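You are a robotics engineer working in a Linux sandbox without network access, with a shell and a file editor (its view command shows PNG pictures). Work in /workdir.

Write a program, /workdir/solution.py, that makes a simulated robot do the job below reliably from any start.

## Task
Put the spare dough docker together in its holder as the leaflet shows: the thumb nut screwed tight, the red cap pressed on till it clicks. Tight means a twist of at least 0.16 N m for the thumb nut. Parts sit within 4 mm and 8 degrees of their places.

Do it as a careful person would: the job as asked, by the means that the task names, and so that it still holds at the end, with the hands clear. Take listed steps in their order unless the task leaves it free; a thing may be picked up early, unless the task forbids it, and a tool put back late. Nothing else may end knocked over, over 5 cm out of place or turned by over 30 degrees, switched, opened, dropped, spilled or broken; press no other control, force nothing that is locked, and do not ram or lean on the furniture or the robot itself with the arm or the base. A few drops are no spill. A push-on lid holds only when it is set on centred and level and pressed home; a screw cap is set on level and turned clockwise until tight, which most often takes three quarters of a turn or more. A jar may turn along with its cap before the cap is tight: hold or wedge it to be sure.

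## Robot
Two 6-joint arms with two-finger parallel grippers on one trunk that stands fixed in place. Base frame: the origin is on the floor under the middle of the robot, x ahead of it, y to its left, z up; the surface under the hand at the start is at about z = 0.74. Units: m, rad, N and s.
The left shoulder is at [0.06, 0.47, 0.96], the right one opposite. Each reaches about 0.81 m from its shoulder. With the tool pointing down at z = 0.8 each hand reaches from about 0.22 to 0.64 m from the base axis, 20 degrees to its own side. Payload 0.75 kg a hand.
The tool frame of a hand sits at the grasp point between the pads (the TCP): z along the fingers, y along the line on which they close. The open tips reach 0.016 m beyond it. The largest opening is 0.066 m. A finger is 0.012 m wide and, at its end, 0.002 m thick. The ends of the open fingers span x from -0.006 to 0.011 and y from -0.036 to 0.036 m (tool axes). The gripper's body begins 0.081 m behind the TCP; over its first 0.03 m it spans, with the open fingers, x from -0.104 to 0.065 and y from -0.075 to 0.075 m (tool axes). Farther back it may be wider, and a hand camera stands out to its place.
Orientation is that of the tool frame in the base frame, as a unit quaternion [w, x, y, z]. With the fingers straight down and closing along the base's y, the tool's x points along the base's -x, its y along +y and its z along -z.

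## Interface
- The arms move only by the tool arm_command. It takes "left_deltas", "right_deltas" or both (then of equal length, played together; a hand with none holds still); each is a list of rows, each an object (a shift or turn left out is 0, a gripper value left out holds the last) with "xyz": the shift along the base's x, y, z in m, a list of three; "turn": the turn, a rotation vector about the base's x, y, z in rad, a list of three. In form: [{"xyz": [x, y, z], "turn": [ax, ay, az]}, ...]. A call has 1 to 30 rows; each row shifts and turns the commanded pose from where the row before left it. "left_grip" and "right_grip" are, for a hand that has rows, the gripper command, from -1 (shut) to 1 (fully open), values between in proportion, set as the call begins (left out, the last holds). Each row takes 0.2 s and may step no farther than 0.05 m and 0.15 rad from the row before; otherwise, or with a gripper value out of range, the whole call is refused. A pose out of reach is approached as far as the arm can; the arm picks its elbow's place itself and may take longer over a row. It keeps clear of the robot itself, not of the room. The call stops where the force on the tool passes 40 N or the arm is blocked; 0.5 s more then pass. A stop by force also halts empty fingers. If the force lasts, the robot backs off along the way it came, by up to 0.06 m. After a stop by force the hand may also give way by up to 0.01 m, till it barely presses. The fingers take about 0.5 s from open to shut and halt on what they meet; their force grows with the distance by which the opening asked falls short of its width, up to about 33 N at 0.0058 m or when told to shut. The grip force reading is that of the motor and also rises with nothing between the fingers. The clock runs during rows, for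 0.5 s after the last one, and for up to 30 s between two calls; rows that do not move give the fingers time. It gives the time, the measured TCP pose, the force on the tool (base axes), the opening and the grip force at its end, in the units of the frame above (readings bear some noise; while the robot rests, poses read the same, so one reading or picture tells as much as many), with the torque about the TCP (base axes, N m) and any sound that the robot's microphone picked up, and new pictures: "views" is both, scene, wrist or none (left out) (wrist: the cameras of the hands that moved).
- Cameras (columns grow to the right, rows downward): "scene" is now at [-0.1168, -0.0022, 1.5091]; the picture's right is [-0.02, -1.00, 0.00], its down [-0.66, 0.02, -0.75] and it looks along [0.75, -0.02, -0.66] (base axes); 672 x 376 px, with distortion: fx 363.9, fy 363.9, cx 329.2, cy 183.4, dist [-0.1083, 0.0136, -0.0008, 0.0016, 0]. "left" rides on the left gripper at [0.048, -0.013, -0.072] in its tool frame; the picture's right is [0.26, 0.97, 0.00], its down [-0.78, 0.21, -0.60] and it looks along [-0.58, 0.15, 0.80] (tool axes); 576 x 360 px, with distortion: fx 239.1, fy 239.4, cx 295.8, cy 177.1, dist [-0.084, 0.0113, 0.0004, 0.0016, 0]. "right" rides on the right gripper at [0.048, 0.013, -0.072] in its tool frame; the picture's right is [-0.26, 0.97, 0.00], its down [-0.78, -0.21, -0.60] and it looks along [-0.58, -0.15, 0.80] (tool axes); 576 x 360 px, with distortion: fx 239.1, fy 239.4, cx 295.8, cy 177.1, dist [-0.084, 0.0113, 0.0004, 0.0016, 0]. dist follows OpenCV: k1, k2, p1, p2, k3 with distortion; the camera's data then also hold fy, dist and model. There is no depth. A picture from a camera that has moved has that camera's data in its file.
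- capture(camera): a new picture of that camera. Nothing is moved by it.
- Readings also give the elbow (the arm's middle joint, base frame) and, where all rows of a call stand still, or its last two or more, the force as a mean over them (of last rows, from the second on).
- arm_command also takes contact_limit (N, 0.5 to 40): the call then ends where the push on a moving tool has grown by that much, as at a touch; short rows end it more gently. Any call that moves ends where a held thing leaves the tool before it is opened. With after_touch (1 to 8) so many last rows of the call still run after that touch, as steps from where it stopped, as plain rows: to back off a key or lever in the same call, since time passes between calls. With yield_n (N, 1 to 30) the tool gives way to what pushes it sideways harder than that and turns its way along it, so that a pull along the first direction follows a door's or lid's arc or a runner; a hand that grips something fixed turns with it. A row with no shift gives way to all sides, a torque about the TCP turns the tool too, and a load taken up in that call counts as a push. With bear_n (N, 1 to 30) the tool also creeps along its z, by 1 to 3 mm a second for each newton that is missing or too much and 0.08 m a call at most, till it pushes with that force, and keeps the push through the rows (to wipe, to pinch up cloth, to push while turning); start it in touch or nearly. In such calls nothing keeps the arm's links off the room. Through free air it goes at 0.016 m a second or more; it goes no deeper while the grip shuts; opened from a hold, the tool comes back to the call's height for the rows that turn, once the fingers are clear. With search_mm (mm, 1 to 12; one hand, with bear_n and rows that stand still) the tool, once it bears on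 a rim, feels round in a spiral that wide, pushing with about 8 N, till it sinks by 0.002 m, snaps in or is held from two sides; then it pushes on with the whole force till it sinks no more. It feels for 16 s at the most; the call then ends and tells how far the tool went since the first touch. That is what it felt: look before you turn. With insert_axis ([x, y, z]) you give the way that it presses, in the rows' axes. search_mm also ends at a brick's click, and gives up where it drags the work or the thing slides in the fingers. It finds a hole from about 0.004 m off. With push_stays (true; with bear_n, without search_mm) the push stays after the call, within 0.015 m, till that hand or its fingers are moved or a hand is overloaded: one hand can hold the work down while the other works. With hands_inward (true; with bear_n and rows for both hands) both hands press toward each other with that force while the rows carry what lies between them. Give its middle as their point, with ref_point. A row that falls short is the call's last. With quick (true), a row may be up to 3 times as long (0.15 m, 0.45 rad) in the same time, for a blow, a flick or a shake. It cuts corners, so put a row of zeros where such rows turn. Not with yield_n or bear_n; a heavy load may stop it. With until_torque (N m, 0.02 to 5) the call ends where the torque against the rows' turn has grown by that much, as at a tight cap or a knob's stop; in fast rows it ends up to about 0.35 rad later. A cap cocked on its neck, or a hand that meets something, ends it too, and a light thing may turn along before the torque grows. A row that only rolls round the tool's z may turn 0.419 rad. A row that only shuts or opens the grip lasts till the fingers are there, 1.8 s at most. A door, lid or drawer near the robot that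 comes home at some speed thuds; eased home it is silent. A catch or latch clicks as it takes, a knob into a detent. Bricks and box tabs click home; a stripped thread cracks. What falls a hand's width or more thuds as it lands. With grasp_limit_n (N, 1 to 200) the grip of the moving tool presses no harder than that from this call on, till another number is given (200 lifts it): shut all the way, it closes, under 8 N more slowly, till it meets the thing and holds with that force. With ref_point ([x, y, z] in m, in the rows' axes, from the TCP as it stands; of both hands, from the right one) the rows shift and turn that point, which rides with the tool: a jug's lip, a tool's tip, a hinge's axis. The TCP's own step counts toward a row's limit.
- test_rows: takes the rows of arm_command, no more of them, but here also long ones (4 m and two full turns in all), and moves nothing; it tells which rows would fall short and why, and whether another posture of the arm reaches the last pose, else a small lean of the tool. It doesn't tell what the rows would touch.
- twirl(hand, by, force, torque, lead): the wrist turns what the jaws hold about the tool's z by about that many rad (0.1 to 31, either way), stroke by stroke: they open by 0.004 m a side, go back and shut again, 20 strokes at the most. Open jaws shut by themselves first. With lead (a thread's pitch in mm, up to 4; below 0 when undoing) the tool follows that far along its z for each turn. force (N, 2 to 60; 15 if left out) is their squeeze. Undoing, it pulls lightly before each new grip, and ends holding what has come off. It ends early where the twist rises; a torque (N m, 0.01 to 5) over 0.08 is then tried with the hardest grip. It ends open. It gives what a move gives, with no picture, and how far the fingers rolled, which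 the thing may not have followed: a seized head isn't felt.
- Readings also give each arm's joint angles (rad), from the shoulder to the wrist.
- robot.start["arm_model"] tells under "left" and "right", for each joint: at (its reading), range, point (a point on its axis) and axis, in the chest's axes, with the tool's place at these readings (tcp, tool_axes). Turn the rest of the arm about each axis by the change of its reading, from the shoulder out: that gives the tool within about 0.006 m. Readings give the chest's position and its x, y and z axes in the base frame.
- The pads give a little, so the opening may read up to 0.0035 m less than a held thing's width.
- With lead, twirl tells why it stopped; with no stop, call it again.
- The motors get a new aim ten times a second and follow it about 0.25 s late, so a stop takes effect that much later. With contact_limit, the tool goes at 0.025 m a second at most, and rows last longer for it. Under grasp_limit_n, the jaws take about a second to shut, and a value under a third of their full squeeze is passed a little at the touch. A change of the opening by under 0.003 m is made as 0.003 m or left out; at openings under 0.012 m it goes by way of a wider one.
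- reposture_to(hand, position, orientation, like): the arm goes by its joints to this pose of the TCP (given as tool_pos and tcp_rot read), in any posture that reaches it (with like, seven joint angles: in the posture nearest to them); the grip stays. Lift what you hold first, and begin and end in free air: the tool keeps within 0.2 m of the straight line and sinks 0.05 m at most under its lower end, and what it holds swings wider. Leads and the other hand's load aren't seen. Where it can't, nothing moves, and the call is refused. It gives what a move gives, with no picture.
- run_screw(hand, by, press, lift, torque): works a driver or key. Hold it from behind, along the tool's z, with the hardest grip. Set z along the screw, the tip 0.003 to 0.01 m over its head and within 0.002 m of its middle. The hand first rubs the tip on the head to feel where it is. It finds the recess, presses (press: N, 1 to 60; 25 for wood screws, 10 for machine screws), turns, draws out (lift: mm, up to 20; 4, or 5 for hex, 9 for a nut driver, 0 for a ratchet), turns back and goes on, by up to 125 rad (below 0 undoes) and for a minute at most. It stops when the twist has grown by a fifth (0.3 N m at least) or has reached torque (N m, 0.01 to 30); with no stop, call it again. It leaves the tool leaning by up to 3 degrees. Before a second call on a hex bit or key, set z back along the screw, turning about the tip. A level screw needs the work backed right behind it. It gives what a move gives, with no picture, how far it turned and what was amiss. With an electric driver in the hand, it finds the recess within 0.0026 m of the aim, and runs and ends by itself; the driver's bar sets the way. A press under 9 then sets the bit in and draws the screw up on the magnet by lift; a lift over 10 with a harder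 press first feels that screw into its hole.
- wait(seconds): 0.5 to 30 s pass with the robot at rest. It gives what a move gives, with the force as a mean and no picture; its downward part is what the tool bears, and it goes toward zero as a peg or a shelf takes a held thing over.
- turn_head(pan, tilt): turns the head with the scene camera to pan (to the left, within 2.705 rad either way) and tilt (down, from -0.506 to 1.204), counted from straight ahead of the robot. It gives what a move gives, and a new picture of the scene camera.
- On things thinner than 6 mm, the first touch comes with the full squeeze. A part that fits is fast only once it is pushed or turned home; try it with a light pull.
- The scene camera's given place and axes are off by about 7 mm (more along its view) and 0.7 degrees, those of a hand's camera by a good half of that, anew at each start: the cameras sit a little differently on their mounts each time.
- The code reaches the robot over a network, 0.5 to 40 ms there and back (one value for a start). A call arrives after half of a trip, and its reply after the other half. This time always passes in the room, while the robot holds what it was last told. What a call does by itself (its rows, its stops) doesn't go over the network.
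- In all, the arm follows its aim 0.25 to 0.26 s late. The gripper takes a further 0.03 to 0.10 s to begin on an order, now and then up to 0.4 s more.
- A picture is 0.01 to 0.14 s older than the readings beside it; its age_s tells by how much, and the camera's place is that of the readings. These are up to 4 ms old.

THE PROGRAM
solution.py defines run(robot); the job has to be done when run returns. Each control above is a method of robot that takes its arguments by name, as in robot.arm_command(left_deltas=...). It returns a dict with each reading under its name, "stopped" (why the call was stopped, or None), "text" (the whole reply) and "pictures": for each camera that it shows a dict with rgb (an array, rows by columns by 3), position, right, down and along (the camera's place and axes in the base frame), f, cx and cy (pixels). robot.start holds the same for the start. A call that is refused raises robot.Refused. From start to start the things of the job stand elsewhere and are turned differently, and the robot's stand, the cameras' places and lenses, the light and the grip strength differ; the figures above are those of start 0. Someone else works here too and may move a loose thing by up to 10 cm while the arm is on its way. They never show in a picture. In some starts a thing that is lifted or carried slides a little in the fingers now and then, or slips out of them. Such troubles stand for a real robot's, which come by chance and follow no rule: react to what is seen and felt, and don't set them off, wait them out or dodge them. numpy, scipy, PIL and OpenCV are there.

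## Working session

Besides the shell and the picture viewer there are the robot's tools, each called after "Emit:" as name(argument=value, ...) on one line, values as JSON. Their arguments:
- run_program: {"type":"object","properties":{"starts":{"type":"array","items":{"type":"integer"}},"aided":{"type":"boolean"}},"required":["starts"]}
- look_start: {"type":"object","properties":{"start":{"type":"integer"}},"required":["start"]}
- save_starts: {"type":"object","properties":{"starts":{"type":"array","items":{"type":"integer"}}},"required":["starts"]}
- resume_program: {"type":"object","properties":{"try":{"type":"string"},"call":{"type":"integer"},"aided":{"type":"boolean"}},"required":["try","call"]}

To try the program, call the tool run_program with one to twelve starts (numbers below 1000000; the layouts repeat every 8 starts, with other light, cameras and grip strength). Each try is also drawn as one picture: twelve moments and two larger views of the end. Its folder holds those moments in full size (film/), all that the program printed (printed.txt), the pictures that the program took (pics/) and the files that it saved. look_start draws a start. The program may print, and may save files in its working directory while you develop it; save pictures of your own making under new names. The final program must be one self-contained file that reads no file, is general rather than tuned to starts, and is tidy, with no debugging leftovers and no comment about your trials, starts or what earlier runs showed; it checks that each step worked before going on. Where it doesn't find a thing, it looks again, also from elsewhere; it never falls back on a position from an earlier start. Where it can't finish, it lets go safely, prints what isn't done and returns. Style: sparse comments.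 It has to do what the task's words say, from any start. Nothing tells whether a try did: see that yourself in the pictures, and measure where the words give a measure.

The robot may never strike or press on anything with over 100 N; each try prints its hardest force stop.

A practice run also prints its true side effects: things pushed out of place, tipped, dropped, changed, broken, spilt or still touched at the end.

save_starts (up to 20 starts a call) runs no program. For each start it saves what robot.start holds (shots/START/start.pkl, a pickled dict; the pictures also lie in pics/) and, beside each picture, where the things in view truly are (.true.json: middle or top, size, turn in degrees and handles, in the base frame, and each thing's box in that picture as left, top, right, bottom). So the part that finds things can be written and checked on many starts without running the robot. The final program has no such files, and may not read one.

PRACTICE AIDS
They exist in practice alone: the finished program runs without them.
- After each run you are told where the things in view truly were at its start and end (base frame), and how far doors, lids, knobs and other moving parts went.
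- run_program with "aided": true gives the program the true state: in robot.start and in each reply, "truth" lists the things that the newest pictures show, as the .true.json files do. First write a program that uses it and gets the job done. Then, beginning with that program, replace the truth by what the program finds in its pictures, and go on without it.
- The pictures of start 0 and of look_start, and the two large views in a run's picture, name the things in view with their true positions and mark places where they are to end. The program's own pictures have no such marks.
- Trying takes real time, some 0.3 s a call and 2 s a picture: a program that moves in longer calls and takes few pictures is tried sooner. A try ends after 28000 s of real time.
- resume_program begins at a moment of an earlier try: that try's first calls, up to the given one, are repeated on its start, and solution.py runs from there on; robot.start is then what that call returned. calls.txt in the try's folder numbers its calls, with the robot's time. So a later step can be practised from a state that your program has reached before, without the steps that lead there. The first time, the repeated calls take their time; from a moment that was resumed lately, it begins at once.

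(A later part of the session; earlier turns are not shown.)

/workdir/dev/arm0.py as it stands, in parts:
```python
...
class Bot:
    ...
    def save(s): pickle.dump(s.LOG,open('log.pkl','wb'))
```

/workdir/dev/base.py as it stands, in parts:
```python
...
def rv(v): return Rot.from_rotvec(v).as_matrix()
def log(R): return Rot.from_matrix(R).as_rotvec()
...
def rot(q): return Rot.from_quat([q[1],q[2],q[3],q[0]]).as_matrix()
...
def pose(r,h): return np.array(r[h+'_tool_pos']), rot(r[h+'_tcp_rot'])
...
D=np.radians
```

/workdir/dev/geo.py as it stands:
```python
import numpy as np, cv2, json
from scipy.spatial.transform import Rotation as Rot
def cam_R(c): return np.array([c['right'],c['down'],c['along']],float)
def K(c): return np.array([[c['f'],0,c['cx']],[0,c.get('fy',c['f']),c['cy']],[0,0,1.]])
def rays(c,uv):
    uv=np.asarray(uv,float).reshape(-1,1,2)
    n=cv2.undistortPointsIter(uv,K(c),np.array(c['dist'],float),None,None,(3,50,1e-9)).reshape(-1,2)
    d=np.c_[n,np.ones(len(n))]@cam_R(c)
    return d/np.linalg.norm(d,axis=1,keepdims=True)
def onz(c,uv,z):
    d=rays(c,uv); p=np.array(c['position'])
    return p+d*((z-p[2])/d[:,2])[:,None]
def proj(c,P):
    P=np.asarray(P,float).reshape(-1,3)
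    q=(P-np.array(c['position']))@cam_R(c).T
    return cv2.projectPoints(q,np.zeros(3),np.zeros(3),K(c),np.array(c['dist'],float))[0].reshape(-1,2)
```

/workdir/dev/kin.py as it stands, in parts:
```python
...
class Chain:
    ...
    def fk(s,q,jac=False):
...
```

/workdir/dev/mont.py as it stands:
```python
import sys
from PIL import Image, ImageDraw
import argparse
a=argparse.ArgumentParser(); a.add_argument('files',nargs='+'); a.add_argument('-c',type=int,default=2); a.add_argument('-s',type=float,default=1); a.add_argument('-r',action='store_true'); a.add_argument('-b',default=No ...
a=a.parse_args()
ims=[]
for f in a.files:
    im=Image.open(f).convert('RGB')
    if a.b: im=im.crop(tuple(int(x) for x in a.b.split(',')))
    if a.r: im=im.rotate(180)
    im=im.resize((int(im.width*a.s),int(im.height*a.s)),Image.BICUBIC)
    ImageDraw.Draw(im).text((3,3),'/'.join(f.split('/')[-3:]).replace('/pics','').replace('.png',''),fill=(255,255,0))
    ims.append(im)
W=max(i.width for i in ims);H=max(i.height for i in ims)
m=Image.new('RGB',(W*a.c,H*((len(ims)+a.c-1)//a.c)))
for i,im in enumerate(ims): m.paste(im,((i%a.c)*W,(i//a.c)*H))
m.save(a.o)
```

```bash
cd /workdir/runs/005_start8; head -50 printed.txt | cut -c1-220; grep '!' printed.txt
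```

```text
t=2.1 left p=[0.3999 0.4494 1.0434] q=[  3.4 -28.4 130.8   0.3  34.   -0.4] F=[2.2, -1.0, 0.7] T=[0.0, 0.09, -0.01] w=0.066 gf=0.1 st=None [ 0.6 15.1  1.4  4.4  6.5 -5.5]
t=4.0 right p=[ 0.3999 -0.4486  1.0428] q=[  3.6 -28.4 130.8  -0.1  34.    0.2] F=[2.7, 1.0, 0.2] T=[-0.01, 0.11, 0.0] w=0.066 gf=0.0 st=None [ 4.2 16.3  1.4 -1.3  6.8  3.1]
   go 0 dq [ -3.  -8. -14.   2.  -2.  -2.] res [-1.2  9.2 11.3  0.  -8.2 -1.6] [-0.2  1.2 -9.4]
   go 1 dq [  1.  -9. -11.  -0.   8.   2.] res [ 2.7  9.5  9.3 -2.9 -1.4  3.4] [-2.1  0.5 -9.5]
   go 2 dq [ -3. -10.  -9.   3.   1.  -3.] res [-1.6  9.1  8.7 -2.8  0.2 -2.4] [-0.1  2.2 -9.1]
   go 0 dq [   2.  136. -162.    3. -254.    3.] res [  5.6  12.9  32.2  -1.5 -17.9   5.6] [ -4.5  -0.5 -20.5]
   go 1 dq [ -6. -13. -32.   1.  18.  -6.] res [ 2.1 13.8 18.4 -1.7  1.4  0.4] [ -3.    1.7 -17.7]
   go 2 dq [ -2. -14. -18.   2.  -1.  -0.] res [-1.5 13.3  9.5  7.3  1.3 -6.8] [ -1.    1.2 -13.5]
   go 0 dq [   1.  180. -273.   -7.   69.    7.] res [ 5.3 13.3 18.3 -2.8  1.6  5.3] [ -4.6   0.2 -17.8]
   go 1 dq [ -5. -13. -18.   3.  -2.  -5.] res [ -1.6  12.7 -11.1   5.2   8.4  -2.6] [ 0.3  0.2 -5.4]
   go 2 dq [  2. -13.  11.  -5.  -8.   3.] res [ 5.8 12.7 13.  -6.7 -0.7  5.4] [ -3.8  -0.6 -14.7]
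   go 0 dq [  -6. -168.  382.    7. -239.   -5.] res [ -4.7  30.8  -1.6   7.5  11.9 -11.7] [ -0.1   3.8 -22.1]
   go 1 dq [  5. -31.   2.  -7. -12.  12.] res [ 0.1 28.8  3.6  0.4  8.1 -1.7] [ -2.4   2.6 -22.4]
   go 2 dq [ -0. -29.  -4.  -0.  -8.   2.] res [ 0.1 29.1 -6.9 -1.8 10.5  0. ] [ -1.    1.4 -18.4]
   go 0 dq [-29. -28.   5.   2.  -9.  -0.] res [-5.5 23.  11.2 -1.4  4.1  2.3] [ -0.    5.8 -21.2]
   go 1 dq [  6. -23. -11.   1.  -4.  -2.] res [ 3.9 16.9 15.3 -2.6 -4.8  5.1] [ -4.2   0.9 -17.5]
   go 2 dq [ -4. -17. -15.   3.   5.  -5.] res [-1.9 17.1 11.7  3.3  7.5 -2.8] [ -2.4   4.1 -17.8]
   go 0 dq [ 60. -17. -12.  -3.  -7.   3.] res [ 8.4 15.5 11.1 -4.8 -4.9  9. ] [ -5.7  -1.4 -14.7]
   go 1 dq [ -8. -15. -11.   5.   5.  -9.] res [-1.8 15.   6.1 -1.4  2.2  0.2] [ -0.7   2.8 -13.1]
   go 2 dq [  2. -15.  -6.   1.  -2.  -0.] res [-1.  13.8  1.1  9.5  4.  -8.8] [ -1.1   0.9 -10.5]
   go 0 dq [ -28.  -81.  265.  -10. -203.    9.] res [-6.9 24.3 12.2 -1.3  2.  -3.1] [ -0.5   7.5 -21.1]
   go 1 dq [  7. -24. -12.   1.  -2.   3.] res [-0.1 23.2  7.3  9.7  1.  -5.1] [ -3.2   2.7 -18.4]
   go 2 dq [  0. -23.  -7. -10.  -1.   5.] res [-0.3 23.3  2.4 -4.4  1.   2.8] [ -1.4   2.5 -16.5]
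   go 0 dq [   0. -182.   36.    5.  119.   -3.] res [ 4.  18.  19.   5.5  0.8 -5. ] [ -5.8   1.7 -19.6]
   go 1 dq [ -4. -18. -19.  -6.  -1.   5.] res [-0.2 17.1  3.4 -2.7  2.8  3. ] [ -0.8   1.5 -12.6]
   go 2 dq [  0. -17.  -3.   3.  -3.  -3.] res [  1.9  16.6   2.5 -11.5   3.   14. ] [ -1.    1.1 -12.2]
   go 0 dq [ 62. -43.  70.  12. 388. -14.] res [ 6.2 13.  24.2  0.1 -7.3  0.5] [ -6.9   3.5 -15. ]
   go 1 dq [ -6. -13. -24.  -0.   7.  -1.] res [-5.5 11.8 17.2  3.3  1.3 -4.6] [ -1.8   6.5 -12.7]
   go 0 dq [-268. -228.  339.   -3. -141.    4.] res [-4.8 14.1 10.3 -3.   1.5 -1.7] [ -2.2   5.1 -10.3]
   go 1 dq [  5. -14. -10.   3.  -1.   2.] res [-0.8 13.3  4.9  5.2  1.3  0.4] [-2.5  1.6 -8. ]
   go 0 dq [-139.   38.  128.   -5. -361.   -0.] res [-1.8 20.5  5.6 -2.9  2.8  0. ] [ -3.9   3.3 -12.3]
   go 1 dq [  2. -20.  -6.   3.  -3.  -0.] res [ 1.9 16.8 -1.9  0.4  8.4  2.4] [-2.8  0.3 -8.7]
   go 0 dq [ 520.  173. -117.   -9. -340.    6.] res [  5.6   8.3  20.7 -77.3  -1.9  72.1] [ -6.2   5.7 -11.7]
   go 1 dq [ -6.  -8. -21.  77.   2. -72.] res [ -5.2   8.3  15.9  68.1   3.2 -73.3] [ -2.    7.2 -10.7]
   go 0 dq [-259. -133.  333.  -57. -227.   62.] res [ -9.8  -1.2  12.8 -30.3  14.3  25.7] [-2.5  7.6 -5.3]
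   go 1 dq [ 10.   1. -13.  30. -14. -26.] res [ -6.2   5.8   9.6 -21.3   9.1  14.6] [-2.9  5.7 -7.1]
   go 0 dq [ -84.  220. -470.   14.  226.   -8.] res [ -8.   18.8   0.3  67.7   8.4 -72. ] [ -0.8   5.6 -12.5]
   go 1 dq [  8. -19.  -0. -66.  -8.  71.] res [ -2.3  20.   -6.6  36.4   9.5 -42.4] [ -1.3   2.1 -10.7]
   go 0 dq [-86.  -5.  69. -21. -86.  27.] res [-12.5   5.9  -9.3   3.6  15.2 -10.2] [ 3.8  6.  -2.2]
   go 1 dq [ 13.  -6.   9.   3. -15.   4.] res [-3.   5.9 -3.9  7.1  7.9 -8.3] [ 0.4  1.9 -3.1]
-1 0.0
-0.5 0.0161
0 0.0329
0.5 0.049
1 0.066
   go 0 dq [ -2.  -4. -15.   3.  -1.  -2.] res [-2.   6.2 -0.6  5.4  3.1 -5.1] [-0.2 -0.5 -3.3]
   go 1 dq [ 2. -6.  1. -5. -3.  5.] res [-2.   5.6  4.1  3.4  3.3 -2.9] [-1.1 -1.5 -4.7]
   go 2 dq [ 2. -6. -4. -3. -3.  3.] res [ 1.1  5.4  0.5 -1.7  1.   2.2] [-0.4  0.  -2.9]
   go 0 dq [  -1.  117.  -75.    1. -310.   -2.] res [ 1.2 16.3  8.2 -6.3  8.4  4.9] [ -2.4  -1.9 -14.3]
   go 1 dq [ -1. -16.  -8.   6.  -8.  -5.] res [ 1.  16.1  3.2 -2.3  4.3  5. ] [ -1.2  -0.6 -11.5]
   ! 111 arm_command ["right hand out of reach, approached as far as the arm can: row 5 (row 5: the arm can't take that pose from this posture; short by 0.021 m and 0.052 rad)"] None
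```

```bash
cd /workdir; ls runs/005_start8/pics/*png | tr '\n' ' ' | sed 's#runs/005_start8/pics/##g'; F=$(ls runs/005_start8/pics/*_left.png | sed -n 2,16p); python3 dev/mont.py -r -c 3 -s 1.0 $F
```

```text
000_left.png 000_right.png 000_scene.png 003_scene.png 008_left.png 013_left.png 017_left.png 022_left.png 026_left.png 031_left.png 035_left.png 040_left.png 043_left.png 047_left.png 050_left.png 054_left.png 057_left.png 061_left.png 064_left.png 068_left.png 070_left.png 072_left.png 075_left.png 077_left.png 083_right.png 087_right.png 092_right.png 096_right.png 101_right.png 105_right.png 110_right.png 114_right.png 118_right.png 121_right.png 125_right.png 128_right.png 132_right.png 135_right.png 139_right.png 142_right.png 144_right.png 147_right.png 149_right.png 151_right.png 
```

View /tmp/m.png

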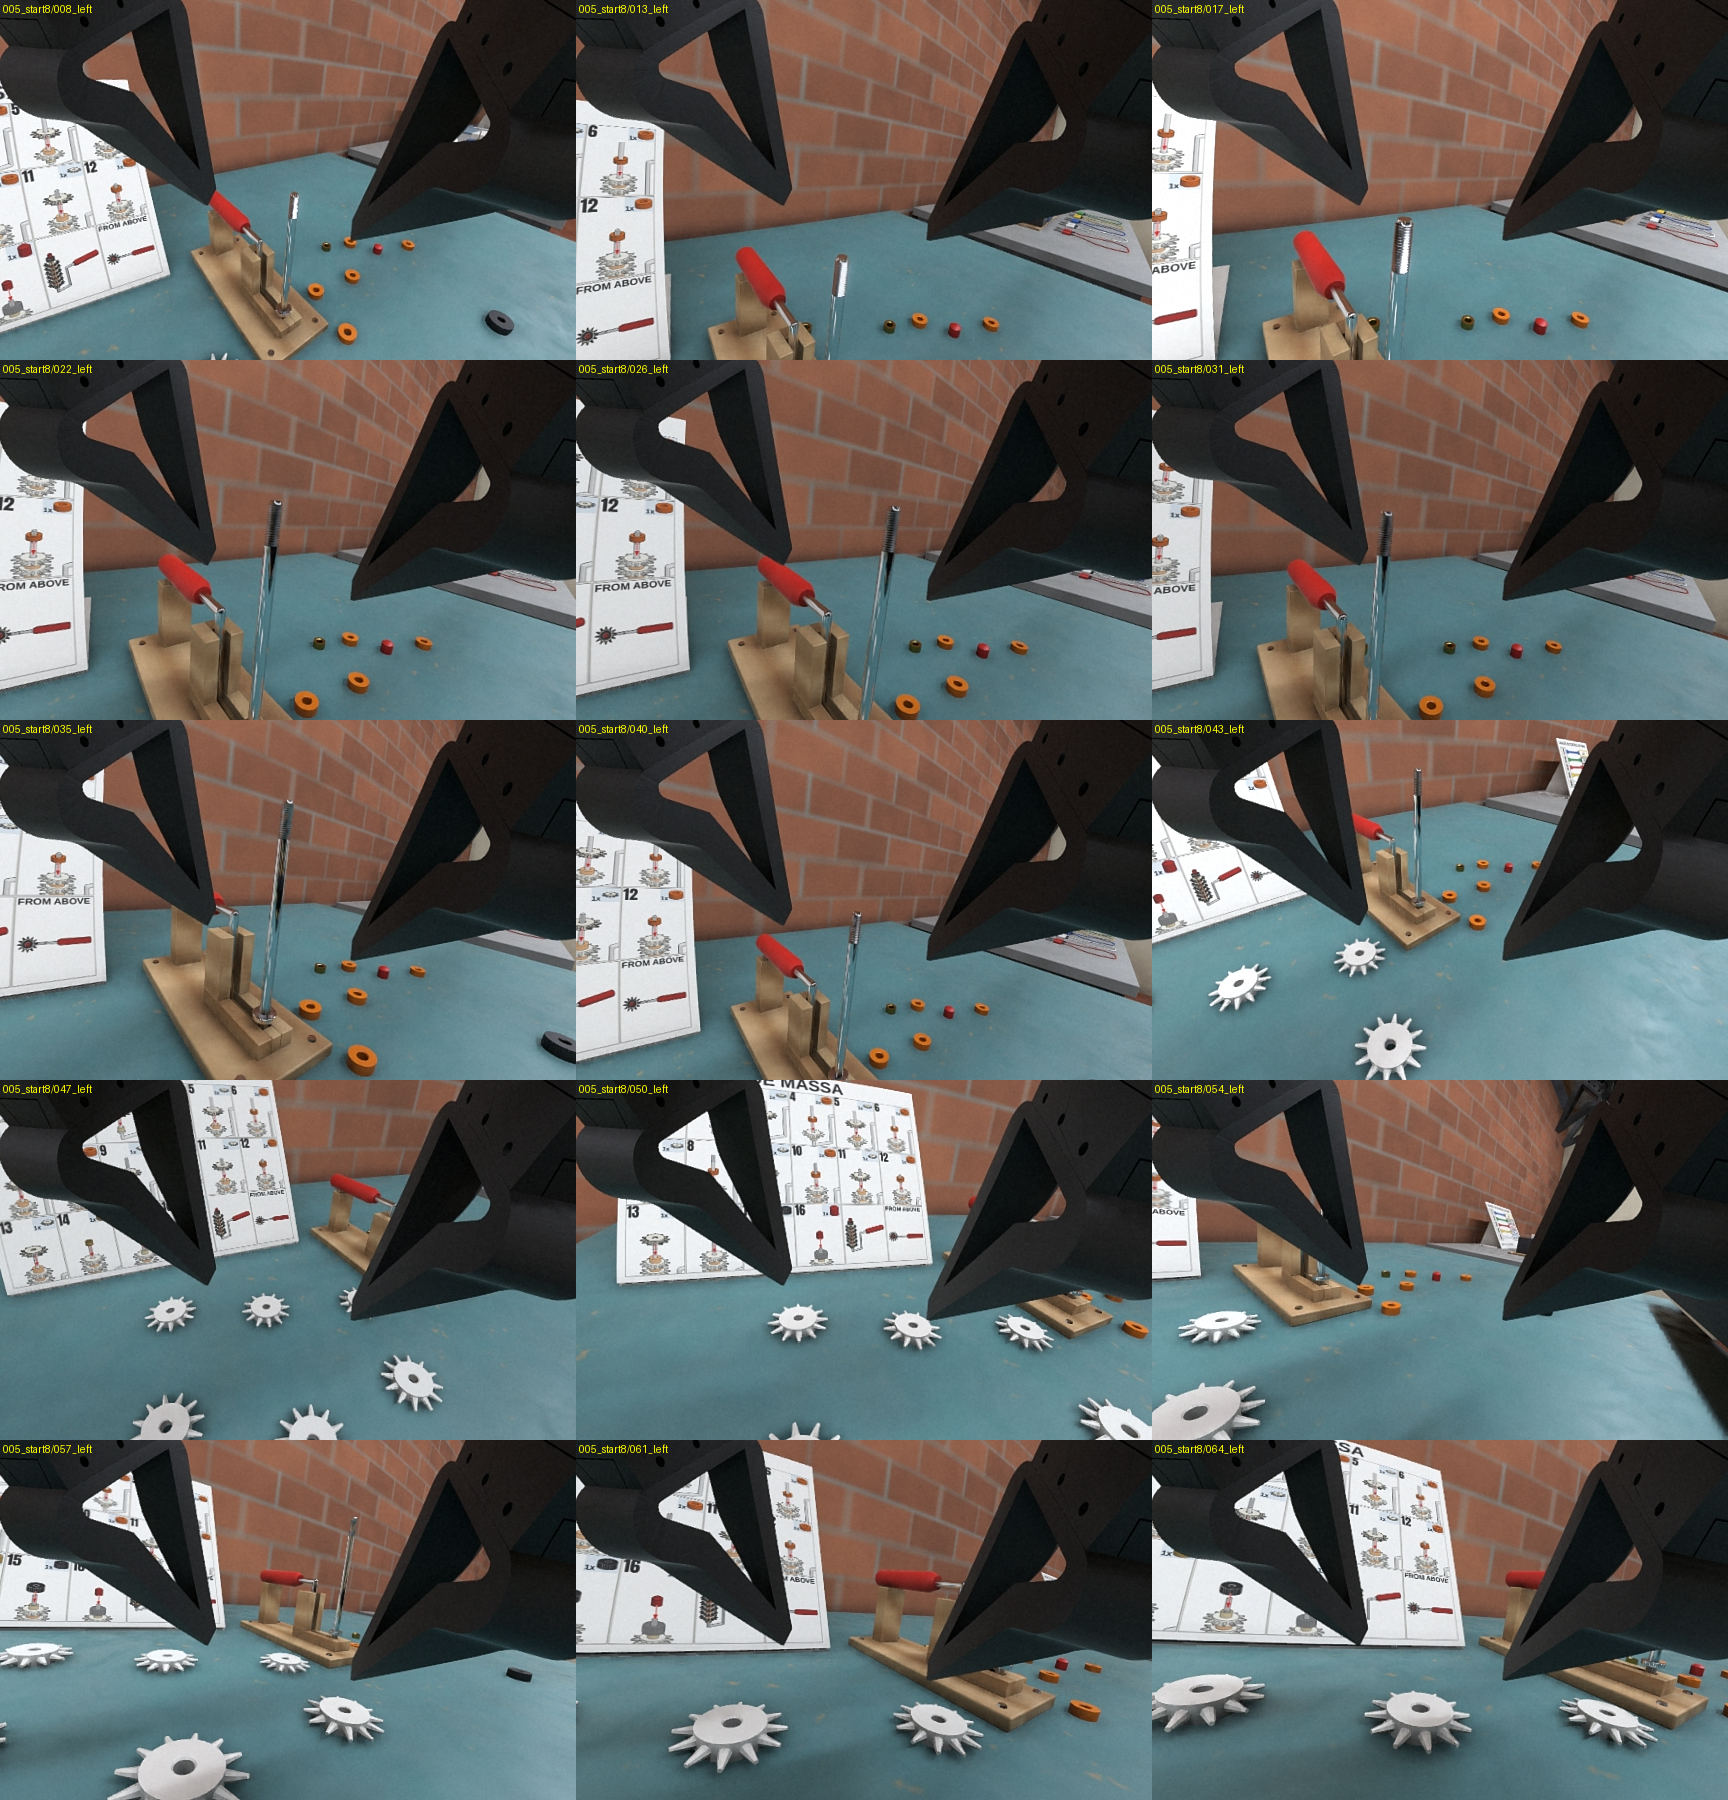

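```bash
cd /workdir; python3 - <<'EOF'
from PIL import Image
P='runs/005_start8/pics/'
def c(f,b,s): 
    im=Image.open(P+f).rotate(180).crop(b); return im.resize((int(im.width*s),int(im.height*s)),Image.BICUBIC)
m=Image.new('RGB',(1600,1000))
m.paste(c('017_left.png',(225,205,275,290),6),(0,0))
m.paste(c('022_left.png',(250,130,300,215),6),(300,0))
m.paste(c('064_left.png',(205,245,330,320),6),(600,0))
m.paste(c('043_left.png',(195,285,280,360),6),(0,520))
m.paste(c('035_left.png',(235,270,305,340),6),(520,520))
m.paste(c('070_left.png',(200,130,380,270),3.4),(960,500))
m.save('/tmp/m.png')
EOF
```

```text
(no output)
```

View /tmp/m.png

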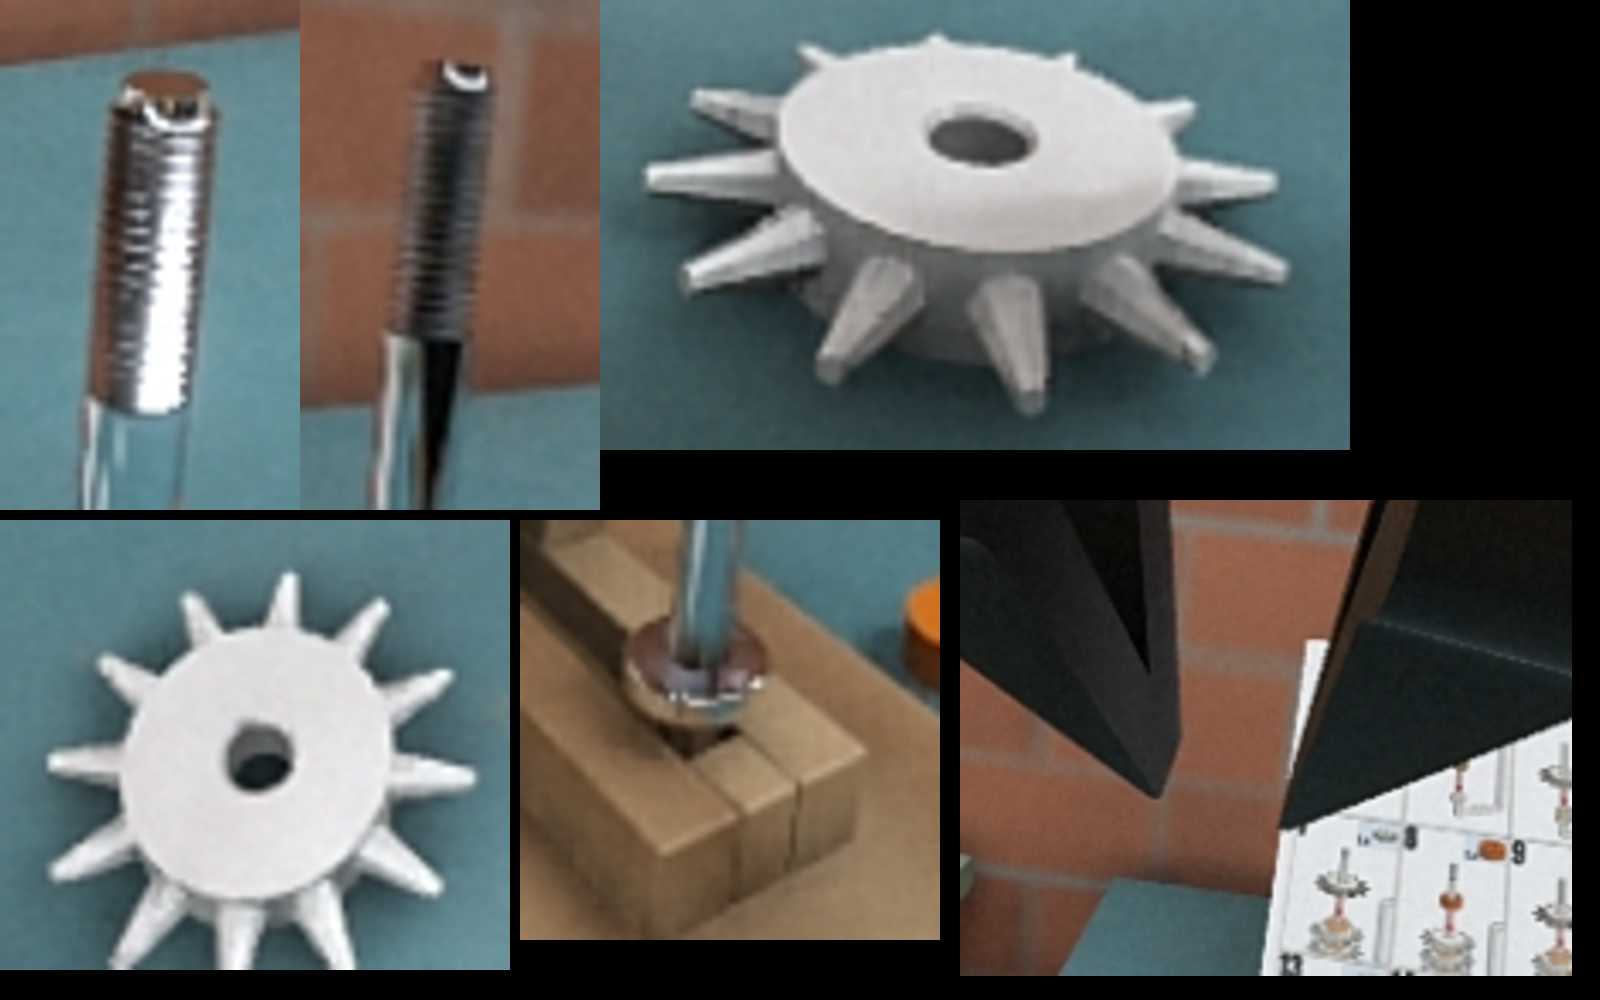

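```bash
cd /workdir; cat > dev/cal1.py <<'EOF'
import sys; sys.path.insert(0,'dev')
from base import *
from geo import *
from kin import Chain
from scipy.optimize import least_squares
from scipy import ndimage as ndi
def feats(rgb):
    f=cv2.GaussianBlur(rgb.astype(np.float32),(0,0),0.7); R,G,B=f[...,0],f[...,1],f[...,2]
    out=[]
    white=(np.minimum(np.minimum(R,G),B)>150)
    n,lab,st,cen=cv2.connectedComponentsWithStats(white.astype(np.uint8))
    for i in range(1,n):
        if not 80<st[i,4]<8000: continue
        m=lab==i; fill=ndi.binary_fill_holes(m); hole=fill&~m
        l2,k=ndi.label(hole)
        if k==0: continue
        c=np.array(ndi.center_of_mass(fill))
        for j in range(1,k+1):
            hm=l2==j; hc=np.array(ndi.center_of_mass(hm))
            if np.linalg.norm(hc-c)<0.2*np.sqrt(st[i,4]) and hm.sum()>4: out.append(('spiked wheel',hc[::-1]))
    org=(R>B*1.6+15)&(R>G*1.2)&(G>R*0.3)&(B<0.35*R+10)
    n,lab,st,cen=cv2.connectedComponentsWithStats(ndi.binary_fill_holes((R-B>10)).astype(np.uint8))
    for i in range(1,n):
        m=lab==i
        if 40<st[i,4]<4000 and org[m].mean()>0.45 and st[i,0]>0 and st[i,1]>0 and st[i,0]+st[i,2]<576 and st[i,1]+st[i,3]<360:
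            ring=ndi.binary_dilation(m,iterations=3)&~ndi.binary_dilation(m,iterations=2)
            if (G[ring]>45).all(): out.append(('wheel spacer',cen[i]))
    return out
run=sys.argv[1]
L=pickle.load(open(run+'/log.pkl','rb'))
Q=lambda r,h:np.array(r[h+'_joint angles'])[[0,1,3,4,5,6]]
allT={}
for _,_,r in L:
    for t in r.get('truth',[]): allT.setdefault((t['name'],tuple(t['centre'])),t)
T=list(allT.values())
data={'left':[],'right':[]}
for name,k,r in L:
    if name not in('capture','start'): continue
    for h in data:
        c=r['pictures'].get(h)
        if c is None: continue
        F=feats(c['rgb'])
        P=np.array([t['centre'][:2]+[0.75 if t['name']=='spiked wheel' else 0.7445] for t in T]); names=[t['name'] for t in T]
        if len(F)<2: continue
        d=rays(c,[f[1] for f in F]); e=P-c['position']; e/=np.linalg.norm(e,axis=1,keepdims=True)
        best=(0,0,None)
        ok=np.array([[f[0]==n for n in names] for f in F])
        for i in range(len(F)):
            for j in range(len(P)):
                if ok[i,j] and d[i]@e[j]>np.cos(D(10)):
                    Rr=rv(np.cross(d[i],e[j])); A=np.arccos(np.clip((d@Rr.T)@e.T,-1,1))+10*~ok
                    sc=np.maximum(0,1-A.min(1)/D(2.5)).sum()-0.3*np.arccos(d[i]@e[j])/D(10)
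                    if sc>best[0]: best=(sc,A.argmin(1),A.min(1))
        if best[2] is None: continue
        m=best[2]<D(2.5)
        data[h].append(dict(r=r,c=c,uv=np.array([f[1] for f in F])[m],j=best[1][m],q=Q(r,h)))
pickle.dump((data,P,L[0][2]),open(run+'/feat.pkl','wb'))
for h in data:
    for d in data[h]:
        if len(d['j'])<4: continue
        c=d['c']
        def cam(x):
            R=cam_R(c)@rv(x[:3]).T
            return {**c,'right':R[0],'down':R[1],'along':R[2],'position':c['position']+x[3:]}
        s=least_squares(lambda x:(proj(cam(x),P[d['j']])-d['uv']).ravel(),np.zeros(6),loss='soft_l1',x_scale=.01)
        p,R=pose(d['r'],h)
        print(h,len(d['j']),'rot(tool)',np.degrees(R.T@s.x[:3]).round(1),'dcam',(s.x[3:]*1e3).round(1),'rms',np.sqrt(np.mean(s.fun**2)).round(2),np.degrees(d['q']).round(0))
EOF
python3 dev/cal1.py runs/005_start8
```

```text
left 8 rot(tool) [-2.  -2.8  2. ] dcam [-9.8 -4.4  3.7] rms 0.21 [53. 23. 63.  0. 95. 53.]
left 4 rot(tool) [-2.1  0.   3.6] dcam [-7.7  2.7  4.6] rms 0.18 [49. 35. 59. -0. 57. -0.]
left 4 rot(tool) [-1.2 -1.1  4.7] dcam [-11.1   1.9  -4.9] rms 0.18 [49. 47. 57. -0. 33.  0.]
left 4 rot(tool) [-0.8 -1.1  4.8] dcam [-9.4  1.9 -6.7] rms 0.11 [49. 33. 75. -1. 28.  1.]
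left 4 rot(tool) [-3.1 -0.5  4.1] dcam [-11.4   1.4   3. ] rms 0.19 [52. 31. 80.  0. 51. -0.]
left 4 rot(tool) [0.2 5.4 4.4] dcam [ 4.3 -4.9 20.8] rms 0.22 [ 29.  22. 107.   0.  23.   0.]
left 5 rot(tool) [ 0.1 -0.7  5.5] dcam [-10.5   3.7  -3.7] rms 0.43 [ 58.  33. 101.   3.   3.  -4.]
left 5 rot(tool) [ 0.3 -0.5  5. ] dcam [-11.9  -0.2  -0.5] rms 0.23 [38. 39. 93.  2.  4. -2.]
right 7 rot(tool) [-0.2 -1.2  4.3] dcam [  2.9   9.7 -11. ] rms 0.18 [41.  7. 80. -0. 93. 41.]
right 5 rot(tool) [ 0.6 -1.9  3.8] dcam [ -0.3  13.  -10.4] rms 0.22 [ 41.  13. 107.   0.  40.  -0.]
```

```bash
cd /workdir; cat > dev/cal2.py <<'EOF'
import sys; sys.path.insert(0,'dev')
from base import *
from geo import *
from kin import Chain
from scipy.optimize import least_squares
data,P,st=pickle.load(open(sys.argv[1]+'/feat.pkl','rb'))
M=np.array([0,.8,.6,.25,.1,.7]) 
def grav(ch,q):
    p,R,J,Pt=ch.fk(q,True); A=J[3:].T
    com=[Pt[0],(Pt[1]+Pt[2])/2,(Pt[2]+Pt[3])/2,(Pt[3]+Pt[4])/2,Pt[4],p+R@[-0.01,0,-0.11]]
    return np.array([sum(A[j]@np.cross(com[i]-Pt[j],[0,0,-9.8*M[i]]) for i in range(j,6)) for j in range(6)])
for h in data:
    ch=Chain(st['arm_model'][h],np.array(st['chest position']))
    Ds=[d for d in data[h] if len(d['j'])>=2]
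    for d in Ds: d['g']=grav(ch,d['q'])
    def cam(x,d):
        c=d['c']; p,R=pose(d['r'],h)
        t=R.T@(c['position']-p); Rc=R.T@cam_R(c).T
        a,A=ch.fk(d['q']); b,B=ch.fk(d['q']+x[:6]+x[6:12]*d['g'])
        p2=p+b-a+x[18:21]; R2=rv(x[21:24])@B@A.T@R
        Rw=(R2@rv(x[12:15])@Rc).T
        return {**c,'right':Rw[0],'down':Rw[1],'along':Rw[2],'position':p2+R2@(t+x[15:18])}
    for label,sig in (('off+mount',np.r_[[.05]*6,[1e-6]*6,[.007]*3,[.004]*3,[1e-6]*6]),('+flex',np.r_[[.05]*6,[.02]*6,[.007]*3,[.004]*3,[1e-6]*6]),('+base',np.r_[[.05]*6,[.02]*6,[.007]*3,[.004]*3,[.005]*3,[.01]*3])):
        def res(z):
            x=z[:24]*sig; Pp=P.copy(); Pp[:,:2]+=z[24:].reshape(-1,2)*3e-4
            return np.r_[np.concatenate([(proj(cam(x,d),Pp[d['j']])-d['uv']).ravel() for d in Ds])/.4,z]
        s=least_squares(res,np.zeros(24+2*len(P)),loss='soft_l1'); x=s.x[:24]*sig
        n=sum(2*len(d['j']) for d in Ds)
        print(h,label,n,'rms px',np.sqrt(np.mean(s.fun[:n]**2))*.4,'\n off deg',np.degrees(x[:6]).round(2),'flex deg/Nm',np.degrees(x[6:12]).round(2),'mount',np.degrees(x[12:15]).round(2),(x[15:18]*1e3).round(1),'base',(x[18:21]*1e3).round(1),np.degrees(x[21:]).round(2))
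    i=0
    for d in Ds:
        e=s.fun[i:i+2*len(d['j'])].reshape(-1,2)*.4; i+=e.size
        print('   ',len(e),np.degrees(d['q']).round(0),e.mean(0).round(1),e.std(0).round(1),d['g'].round(2))
EOF
python3 dev/cal2.py runs/005_start8
```

```text
left off+mount 116 rms px 0.31711507221874663 
 off deg [ 1.07  0.09 -0.26 -3.04 -0.13 -1.21] flex deg/Nm [-0.  0.  0.  0.  0. -0.] mount [-0.17 -0.14  0.02] [ 7.3 -2.7 -5.9] base [-0. -0.  0.] [-0.  0. -0.]
left +flex 116 rms px 0.31630103223390693 
 off deg [ 1.09 -0.06 -0.17 -3.04 -0.21 -1.2 ] flex deg/Nm [0.   0.01 0.01 0.21 0.14 0.01] mount [-0.19 -0.18  0.02] [ 7.3 -2.5 -5.3] base [-0. -0.  0.] [-0.  0. -0.]
left +base 116 rms px 0.306461944224994 
 off deg [ 0.94  0.08 -0.18 -3.02 -0.43 -1.01] flex deg/Nm [-0.    0.01  0.    0.02  0.33 -0.  ] mount [-0.31 -0.24  0.02] [ 7.8 -2.6 -4.9] base [-1.4 -1.   1.6] [ 0.13  0.15 -0.33]
    8 [53. 23. 63.  0. 95. 53.] [ 0. -0.] [0.1 0.2] [ 0.    7.05  3.57  0.05  0.03 -0.  ]
    4 [49. 35. 59. -0. 57. -0.] [-0.1  0.1] [0.1 0.1] [ 0.    8.35  3.9   0.    0.36 -0.  ]
    2 [49. 44. 50.  0. 43. -0.] [-0.1  0.2] [0.1 0.1] [ 0.    9.05  4.02 -0.    0.47  0.  ]
    2 [49. 55. 35. -0. 46.  0.] [-0.   0.1] [0.1 0. ] [0.   9.64 4.03 0.   0.47 0.  ]
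    4 [49. 47. 57. -0. 33.  0.] [-0.  -0.1] [0.1 0.1] [0.   9.14 3.92 0.   0.47 0.  ]
    3 [47. 46. 58.  0. 33. -0.] [ 0.1 -0.2] [0. 0.] [ 0.    9.1   3.92 -0.    0.47  0.  ]
    3 [50. 46. 57.  1. 33. -1.] [0.2 0.1] [0.  0.1] [ 0.    9.1   3.93 -0.    0.48  0.  ]
    3 [49. 43. 72. -0. 21.  0.] [-0.3 -0. ] [0.1 0.1] [0.   8.66 3.69 0.   0.47 0.  ]
    4 [49. 33. 75. -1. 28.  1.] [-0.  -0.1] [0.1 0.1] [0.   8.16 3.86 0.   0.48 0.  ]
    4 [52. 31. 80.  0. 51. -0.] [0.2 0.1] [0.2 0.1] [ 0.    7.74  3.57 -0.    0.26  0.  ]
    3 [37. 19. 99.  0. 43.  0.] [-0.   0.1] [0.1 0.1] [ 0.    6.5   3.39 -0.    0.26  0.  ]
    4 [ 29.  22. 107.   0.  23.   0.] [-0.3 -0.1] [0.3 0.2] [ 0.    6.52  3.12 -0.    0.36  0.  ]
    5 [ 58.  33. 101.   3.   3.  -4.] [ 0.1 -0.1] [0.3 0.2] [ 0.    7.32  3.05 -0.    0.47  0.  ]
    2 [ 43.  25. 120.  -1.  -9.   1.] [-0.2 -0. ] [0.1 0. ] [ 0.    6.14  2.47 -0.    0.47  0.  ]
    5 [38. 39. 93.  2.  4. -2.] [-0.  0.] [0.2 0.1] [ 0.    7.84  3.11 -0.    0.47  0.  ]
    2 [33. 39. 97.  1. -0. -2.] [1.8 0. ] [0.3 0.1] [ 0.    7.69  2.95 -0.    0.48  0.  ]
right off+mount 60 rms px 0.24036067378342918 
 off deg [ 0.37 -0.25  0.24 -0.21 -1.13  4.4 ] flex deg/Nm [-0.  0. -0.  0. -0.  0.] mount [ 0.31 -0.04  0.02] [-4.4  2.6 11. ] base [-0.  0. -0.] [ 0.  0. -0.]
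right +flex 60 rms px 0.22916539958651494 
 off deg [ 0.37 -0.76  0.69 -0.24 -1.15  4.4 ] flex deg/Nm [-0.    0.05 -0.08  0.13 -0.02 -0.01] mount [0.3  0.02 0.02] [-4.7  2.7 12. ] base [-0.  0. -0.] [-0.  0. -0.]
right +base 60 rms px 0.16661838345370994 
 off deg [ 0.08  0.13 -0.29 -0.28 -1.    4.26] flex deg/Nm [ 0.   -0.    0.    0.02 -0.32 -0.  ] mount [ 0.1  -0.1   0.03] [-4.6  1.5  9.8] base [-4.3  1.4 -0.9] [-0.2   0.11 -0.01]
    7 [41.  7. 80. -0. 93. 41.] [ 0. -0.] [0.2 0.1] [ 0.    5.56  3.59  0.05  0.04 -0.  ]
    3 [40. 15. 91. -0. 45.  0.] [0.  0.1] [0.  0.1] [ 0.    6.46  3.78  0.    0.36 -0.  ]
    2 [40. 27. 92.  1. 17. -1.] [-0.2 -0. ] [0.3 0.1] [ 0.    7.36  3.58 -0.    0.47  0.  ]
    3 [42. 27. 92.  1. 18. -1.] [ 0.1 -0. ] [0.2 0.1] [ 0.    7.36  3.58 -0.    0.47 -0.  ]
    2 [38. 27. 92.  1. 18. -1.] [-0.  -0.3] [0.  0.2] [ 0.    7.38  3.6  -0.    0.48  0.  ]
    2 [ 40.  26. 102.  -0.   8.   0.] [-0.   0.3] [0.1 0.1] [ 0.    6.98  3.27  0.    0.48 -0.  ]
    5 [ 41.  13. 107.   0.  40.  -0.] [ 0. -0.] [0.1 0.2] [ 0.    5.88  3.32 -0.    0.27  0.  ]
    3 [ 21.   8. 116.  -0.  38.   0.] [-0.  0.] [0.1 0.1] [ 0.    5.22  3.24  0.    0.27 -0.  ]
    3 [ 33.  13. 129.  23.   1. -21.] [ 0. -0.] [0.1 0.1] [ 0.    5.15  2.62 -0.    0.39  0.  ]
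```

```bash
cd /workdir
python3 - <<'EOF'
from PIL import Image
import numpy as np
P='runs/005_start8/pics/'
def c(f,b,s): 
    im=Image.open(P+f).crop(b); im=Image.fromarray((255*(np.array(im)/255.)**0.55).astype('uint8')); return im.resize((int(im.width*s),int(im.height*s)),Image.BICUBIC)
m=Image.new('RGB',(1650,1050))
for i,f in enumerate(['068_left','072_left','077_left','142_right','147_right','151_right']):
    m.paste(c(f+'.png',(170,90,430,255),2.1),((i%3)*550,(i//3)*350))
m.paste(c('077_left.png',(0,90,576,360),1.3),(0,700));m.paste(c('151_right.png',(0,90,576,360),1.3),(800,700))
m.save('/tmp/m.png')
EOF
```

```text
(no output)
```

View /tmp/m.png

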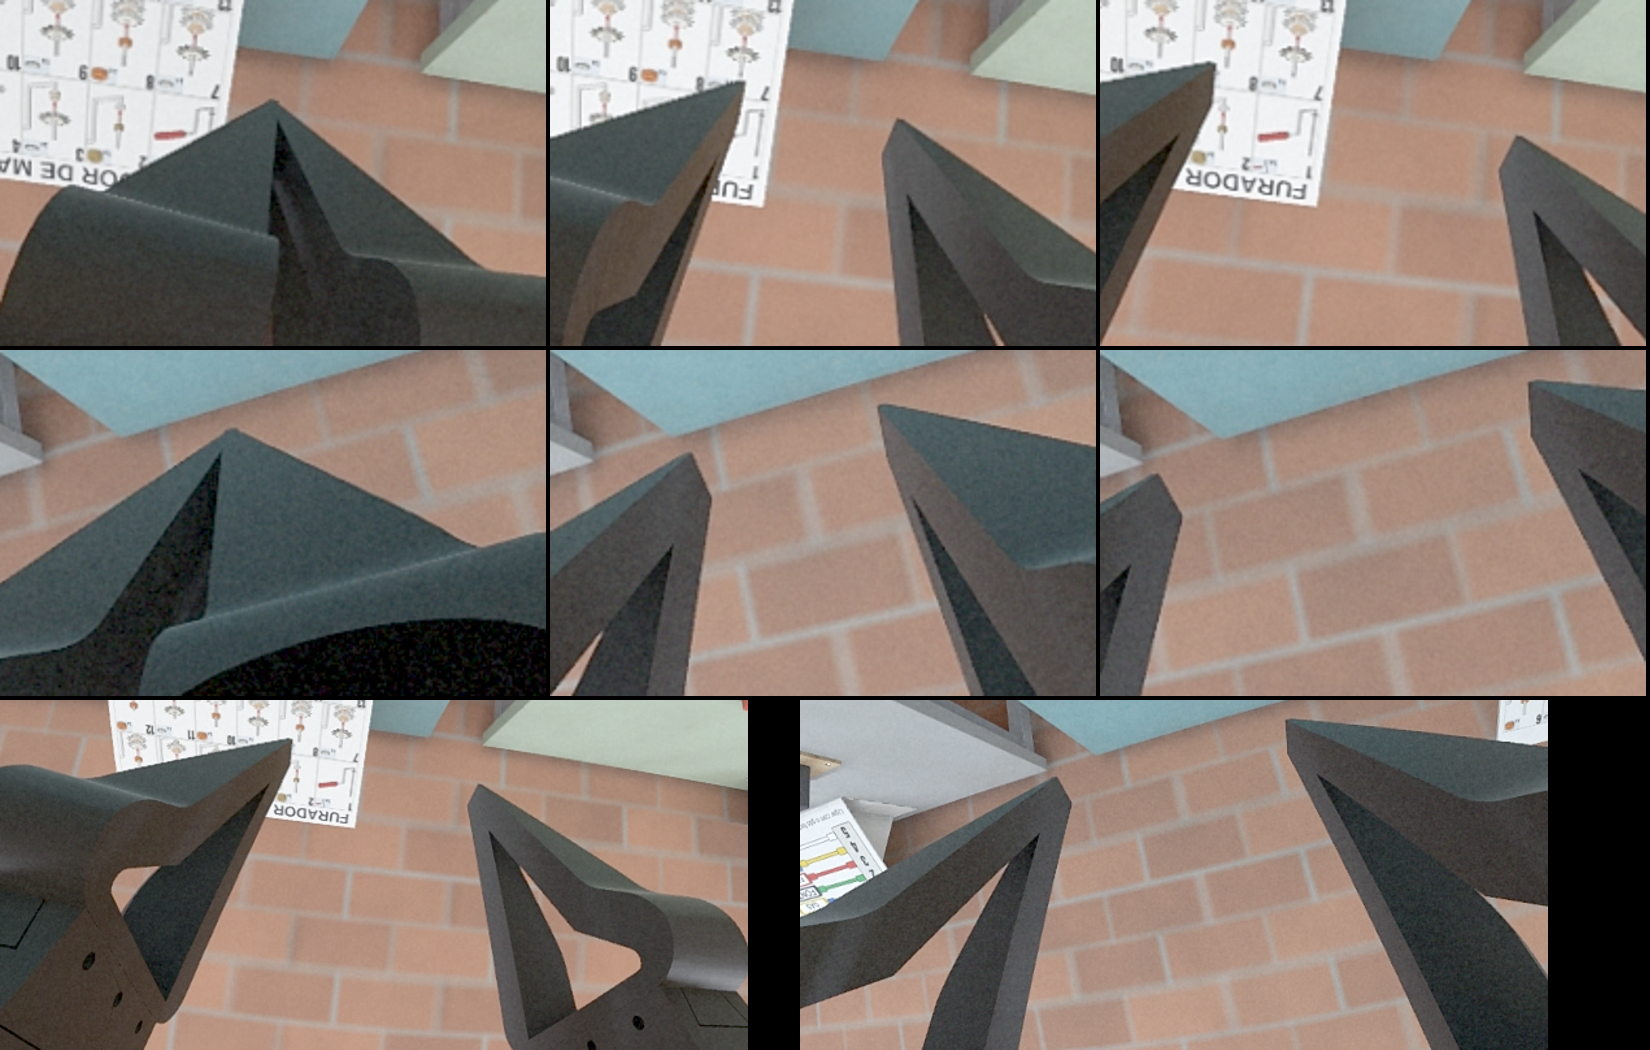

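```bash
cd /workdir; cat > dev/fing.py <<'EOF'
import sys; sys.path.insert(0,'dev')
from base import *
from geo import *
L=pickle.load(open('runs/005_start8/log.pkl','rb'))
caps={'left':[],'right':[]}
for n,k,r in L:
    if n=='capture' and k['camera']!='scene': caps[k['camera']].append(r)
mount={'left':([-0.17,-0.14,0.02],[7.3,-2.7,-5.9]),'right':([0.31,-0.04,0.02],[-4.4,2.6,11.])}
def px(x,y,ox,oy): return [170+(x-ox)/2.1-.26,90+(y-oy)/2.1-.26]
pts={'left':{'A':(-1,[px(1215,63,1100,0),px(743,82,550,0)]),'B':(1,[px(1519,136,1100,0),px(901,120,550,0)]),'A2':(-1,[px(1213,97,1100,0)]),'B2':(1,[px(1500,175,1100,0),px(882,155,550,0)])},
'right':{'A':(-1,[px(1158,474,1100,350),px(692,453,550,350)]),'B':(1,[px(1530,381,1100,350),px(879,405,550,350)]),'A2':(-1,[px(1182,516,1100,350),px(712,497,550,350)]),'B2':(1,[px(1531,436,1100,350)])}}
for h in caps:
    r=caps[h][-1]; c=r['pictures'][h]; p,R=pose(r,h)
    t=R.T@(c['position']-p); Rc=R.T@cam_R(c).T
    print(h,t,Rc.T)
    Rw=(rv(D(mount[h][0]))@Rc).T
    ct={**c,'right':Rw[0],'down':Rw[1],'along':Rw[2],'position':t+np.array(mount[h][1])/1e3}
    for k,(s,uv) in pts[h].items():
        for u,w in zip(uv,(.033,.01645)):
            d=rays(ct,[u])[0]; X=ct['position']+d*(s*w-ct['position'][1])/d[1]
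            print(k,w,(X*1e3).round(1))
    for a,b in (('A','B'),('A2','B2')):
        da=rays(ct,pts[h][a][1][:1])[0]; db=rays(ct,pts[h][b][1][:1])[0]
        k=np.linalg.lstsq(np.c_[-da,db],[0,.066,0],rcond=None)[0]; print('pair',a,(ct['position']+da*k[0])*1e3,(ct['position']+db*k[1])*1e3)
EOF
python3 dev/fing.py
```

```text
left [ 0.0481 -0.013  -0.0719] [[ 0.2561  0.9667  0.001 ]
 [-0.7749  0.2058 -0.5975]
 [-0.5778  0.1524  0.8018]]
A 0.033 [ 12.1 -33.    9.5]
A 0.01645 [ 42.1 -16.4 -51. ]
B 0.033 [ 7.5 33.  18.2]
B 0.01645 [ 7.8 16.4 17.5]
A2 0.033 [  4.1 -33.   10.8]
B2 0.033 [-3.3 33.  17.7]
B2 0.01645 [-3.7 16.4 20.5]
pair A [  8.962  -34.2568  15.8236] [ 8.776  31.7425 15.7312]
pair A2 [  0.7451 -34.1449  16.6582] [-1.7364 31.7292 15.1979]
right [ 0.0485  0.0123 -0.0726] [[-0.2552  0.9669 -0.0016]
 [-0.7736 -0.2051 -0.5996]
 [-0.5801 -0.1518  0.8002]]
A 0.033 [ 10.2 -33.   16. ]
A 0.01645 [ 10.1 -16.4  15.9]
B 0.033 [10.3 33.  16.4]
B 0.01645 [11.9 16.4 12.6]
A2 0.033 [  0.6 -33.   16. ]
A2 0.01645 [  0.7 -16.4  16. ]
B2 0.033 [-0.9 33.  18.8]
pair A [ 10.1752 -33.0491  16.0561] [10.3938 32.95   16.1512]
pair A2 [  0.2218 -33.4645  16.7266] [ 0.2395 32.5355 16.7366]
```

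```bash
cd /workdir
cat > dev/ax1.py <<'EOF'
import sys; sys.path.insert(0,'dev')
from base import *
from geo import *
from kin import Chain
from PIL import Image
L=pickle.load(open('runs/005_start8/log.pkl','rb')); st=L[0][2]
CAL={'left':np.r_[D([1.07,.09,-.26,-3.04,-.13,-1.21]),D([-0.17,-0.14,0.02]),np.array([7.3,-2.7,-5.9])/1e3],'right':np.r_[D([.37,-.25,.24,-.21,-1.13,4.4]),D([0.31,-0.04,0.02]),np.array([-4.4,2.6,11.])/1e3]}
def cam(r,h):
    x=CAL[h]; ch=Chain(st['arm_model'][h],np.array(st['chest position'])); q=np.array(r[h+'_joint angles'])[[0,1,3,4,5,6]]
    c=r['pictures'][h]; p,R=pose(r,h)
    t=R.T@(c['position']-p); Rc=R.T@cam_R(c).T
    a,A=ch.fk(q); b,B=ch.fk(q+x[:6]); p2=p+b-a; R2=B@A.T@R
    Rw=(R2@rv(x[6:9])@Rc).T
    return {**c,'right':Rw[0],'down':Rw[1],'along':Rw[2],'position':p2+R2@(t+x[9:])}
tiles=[]
for h in CAL:
    for r in [r for n,k,r in L if n=='capture' and k['camera']==h][:8]:
        c=cam(r,h); tip=np.array([.535,-.07,.924]); u=proj(c,[tip])[0]
        s=5; x0,y0=int(u[0])-22,int(u[1])-75
        im=np.array(Image.fromarray(c['rgb']).crop((x0,y0,x0+44,y0+95)).resize((44*s,95*s),Image.BICUBIC))
        v=np.cross(tip-c['position'],[0,0,1]); v/=np.linalg.norm(v)
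        for P in [tip+sg*0.004*v-[0,0,dz] for sg in(1,-1) for dz in np.arange(0,.06,.005)]+[tip]:
            w=(proj(c,[P])[0]-[x0,y0]+.5)*s; cv2.circle(im,(int(w[0]),int(w[1])),1,(0,255,0),-1)
        tiles.append(im[::-1,::-1])
Image.fromarray(np.vstack([np.hstack(tiles[:8]),np.hstack(tiles[8:])])).save('/tmp/m.png')
EOF
python3 dev/ax1.py
```

```text
(no output)
```

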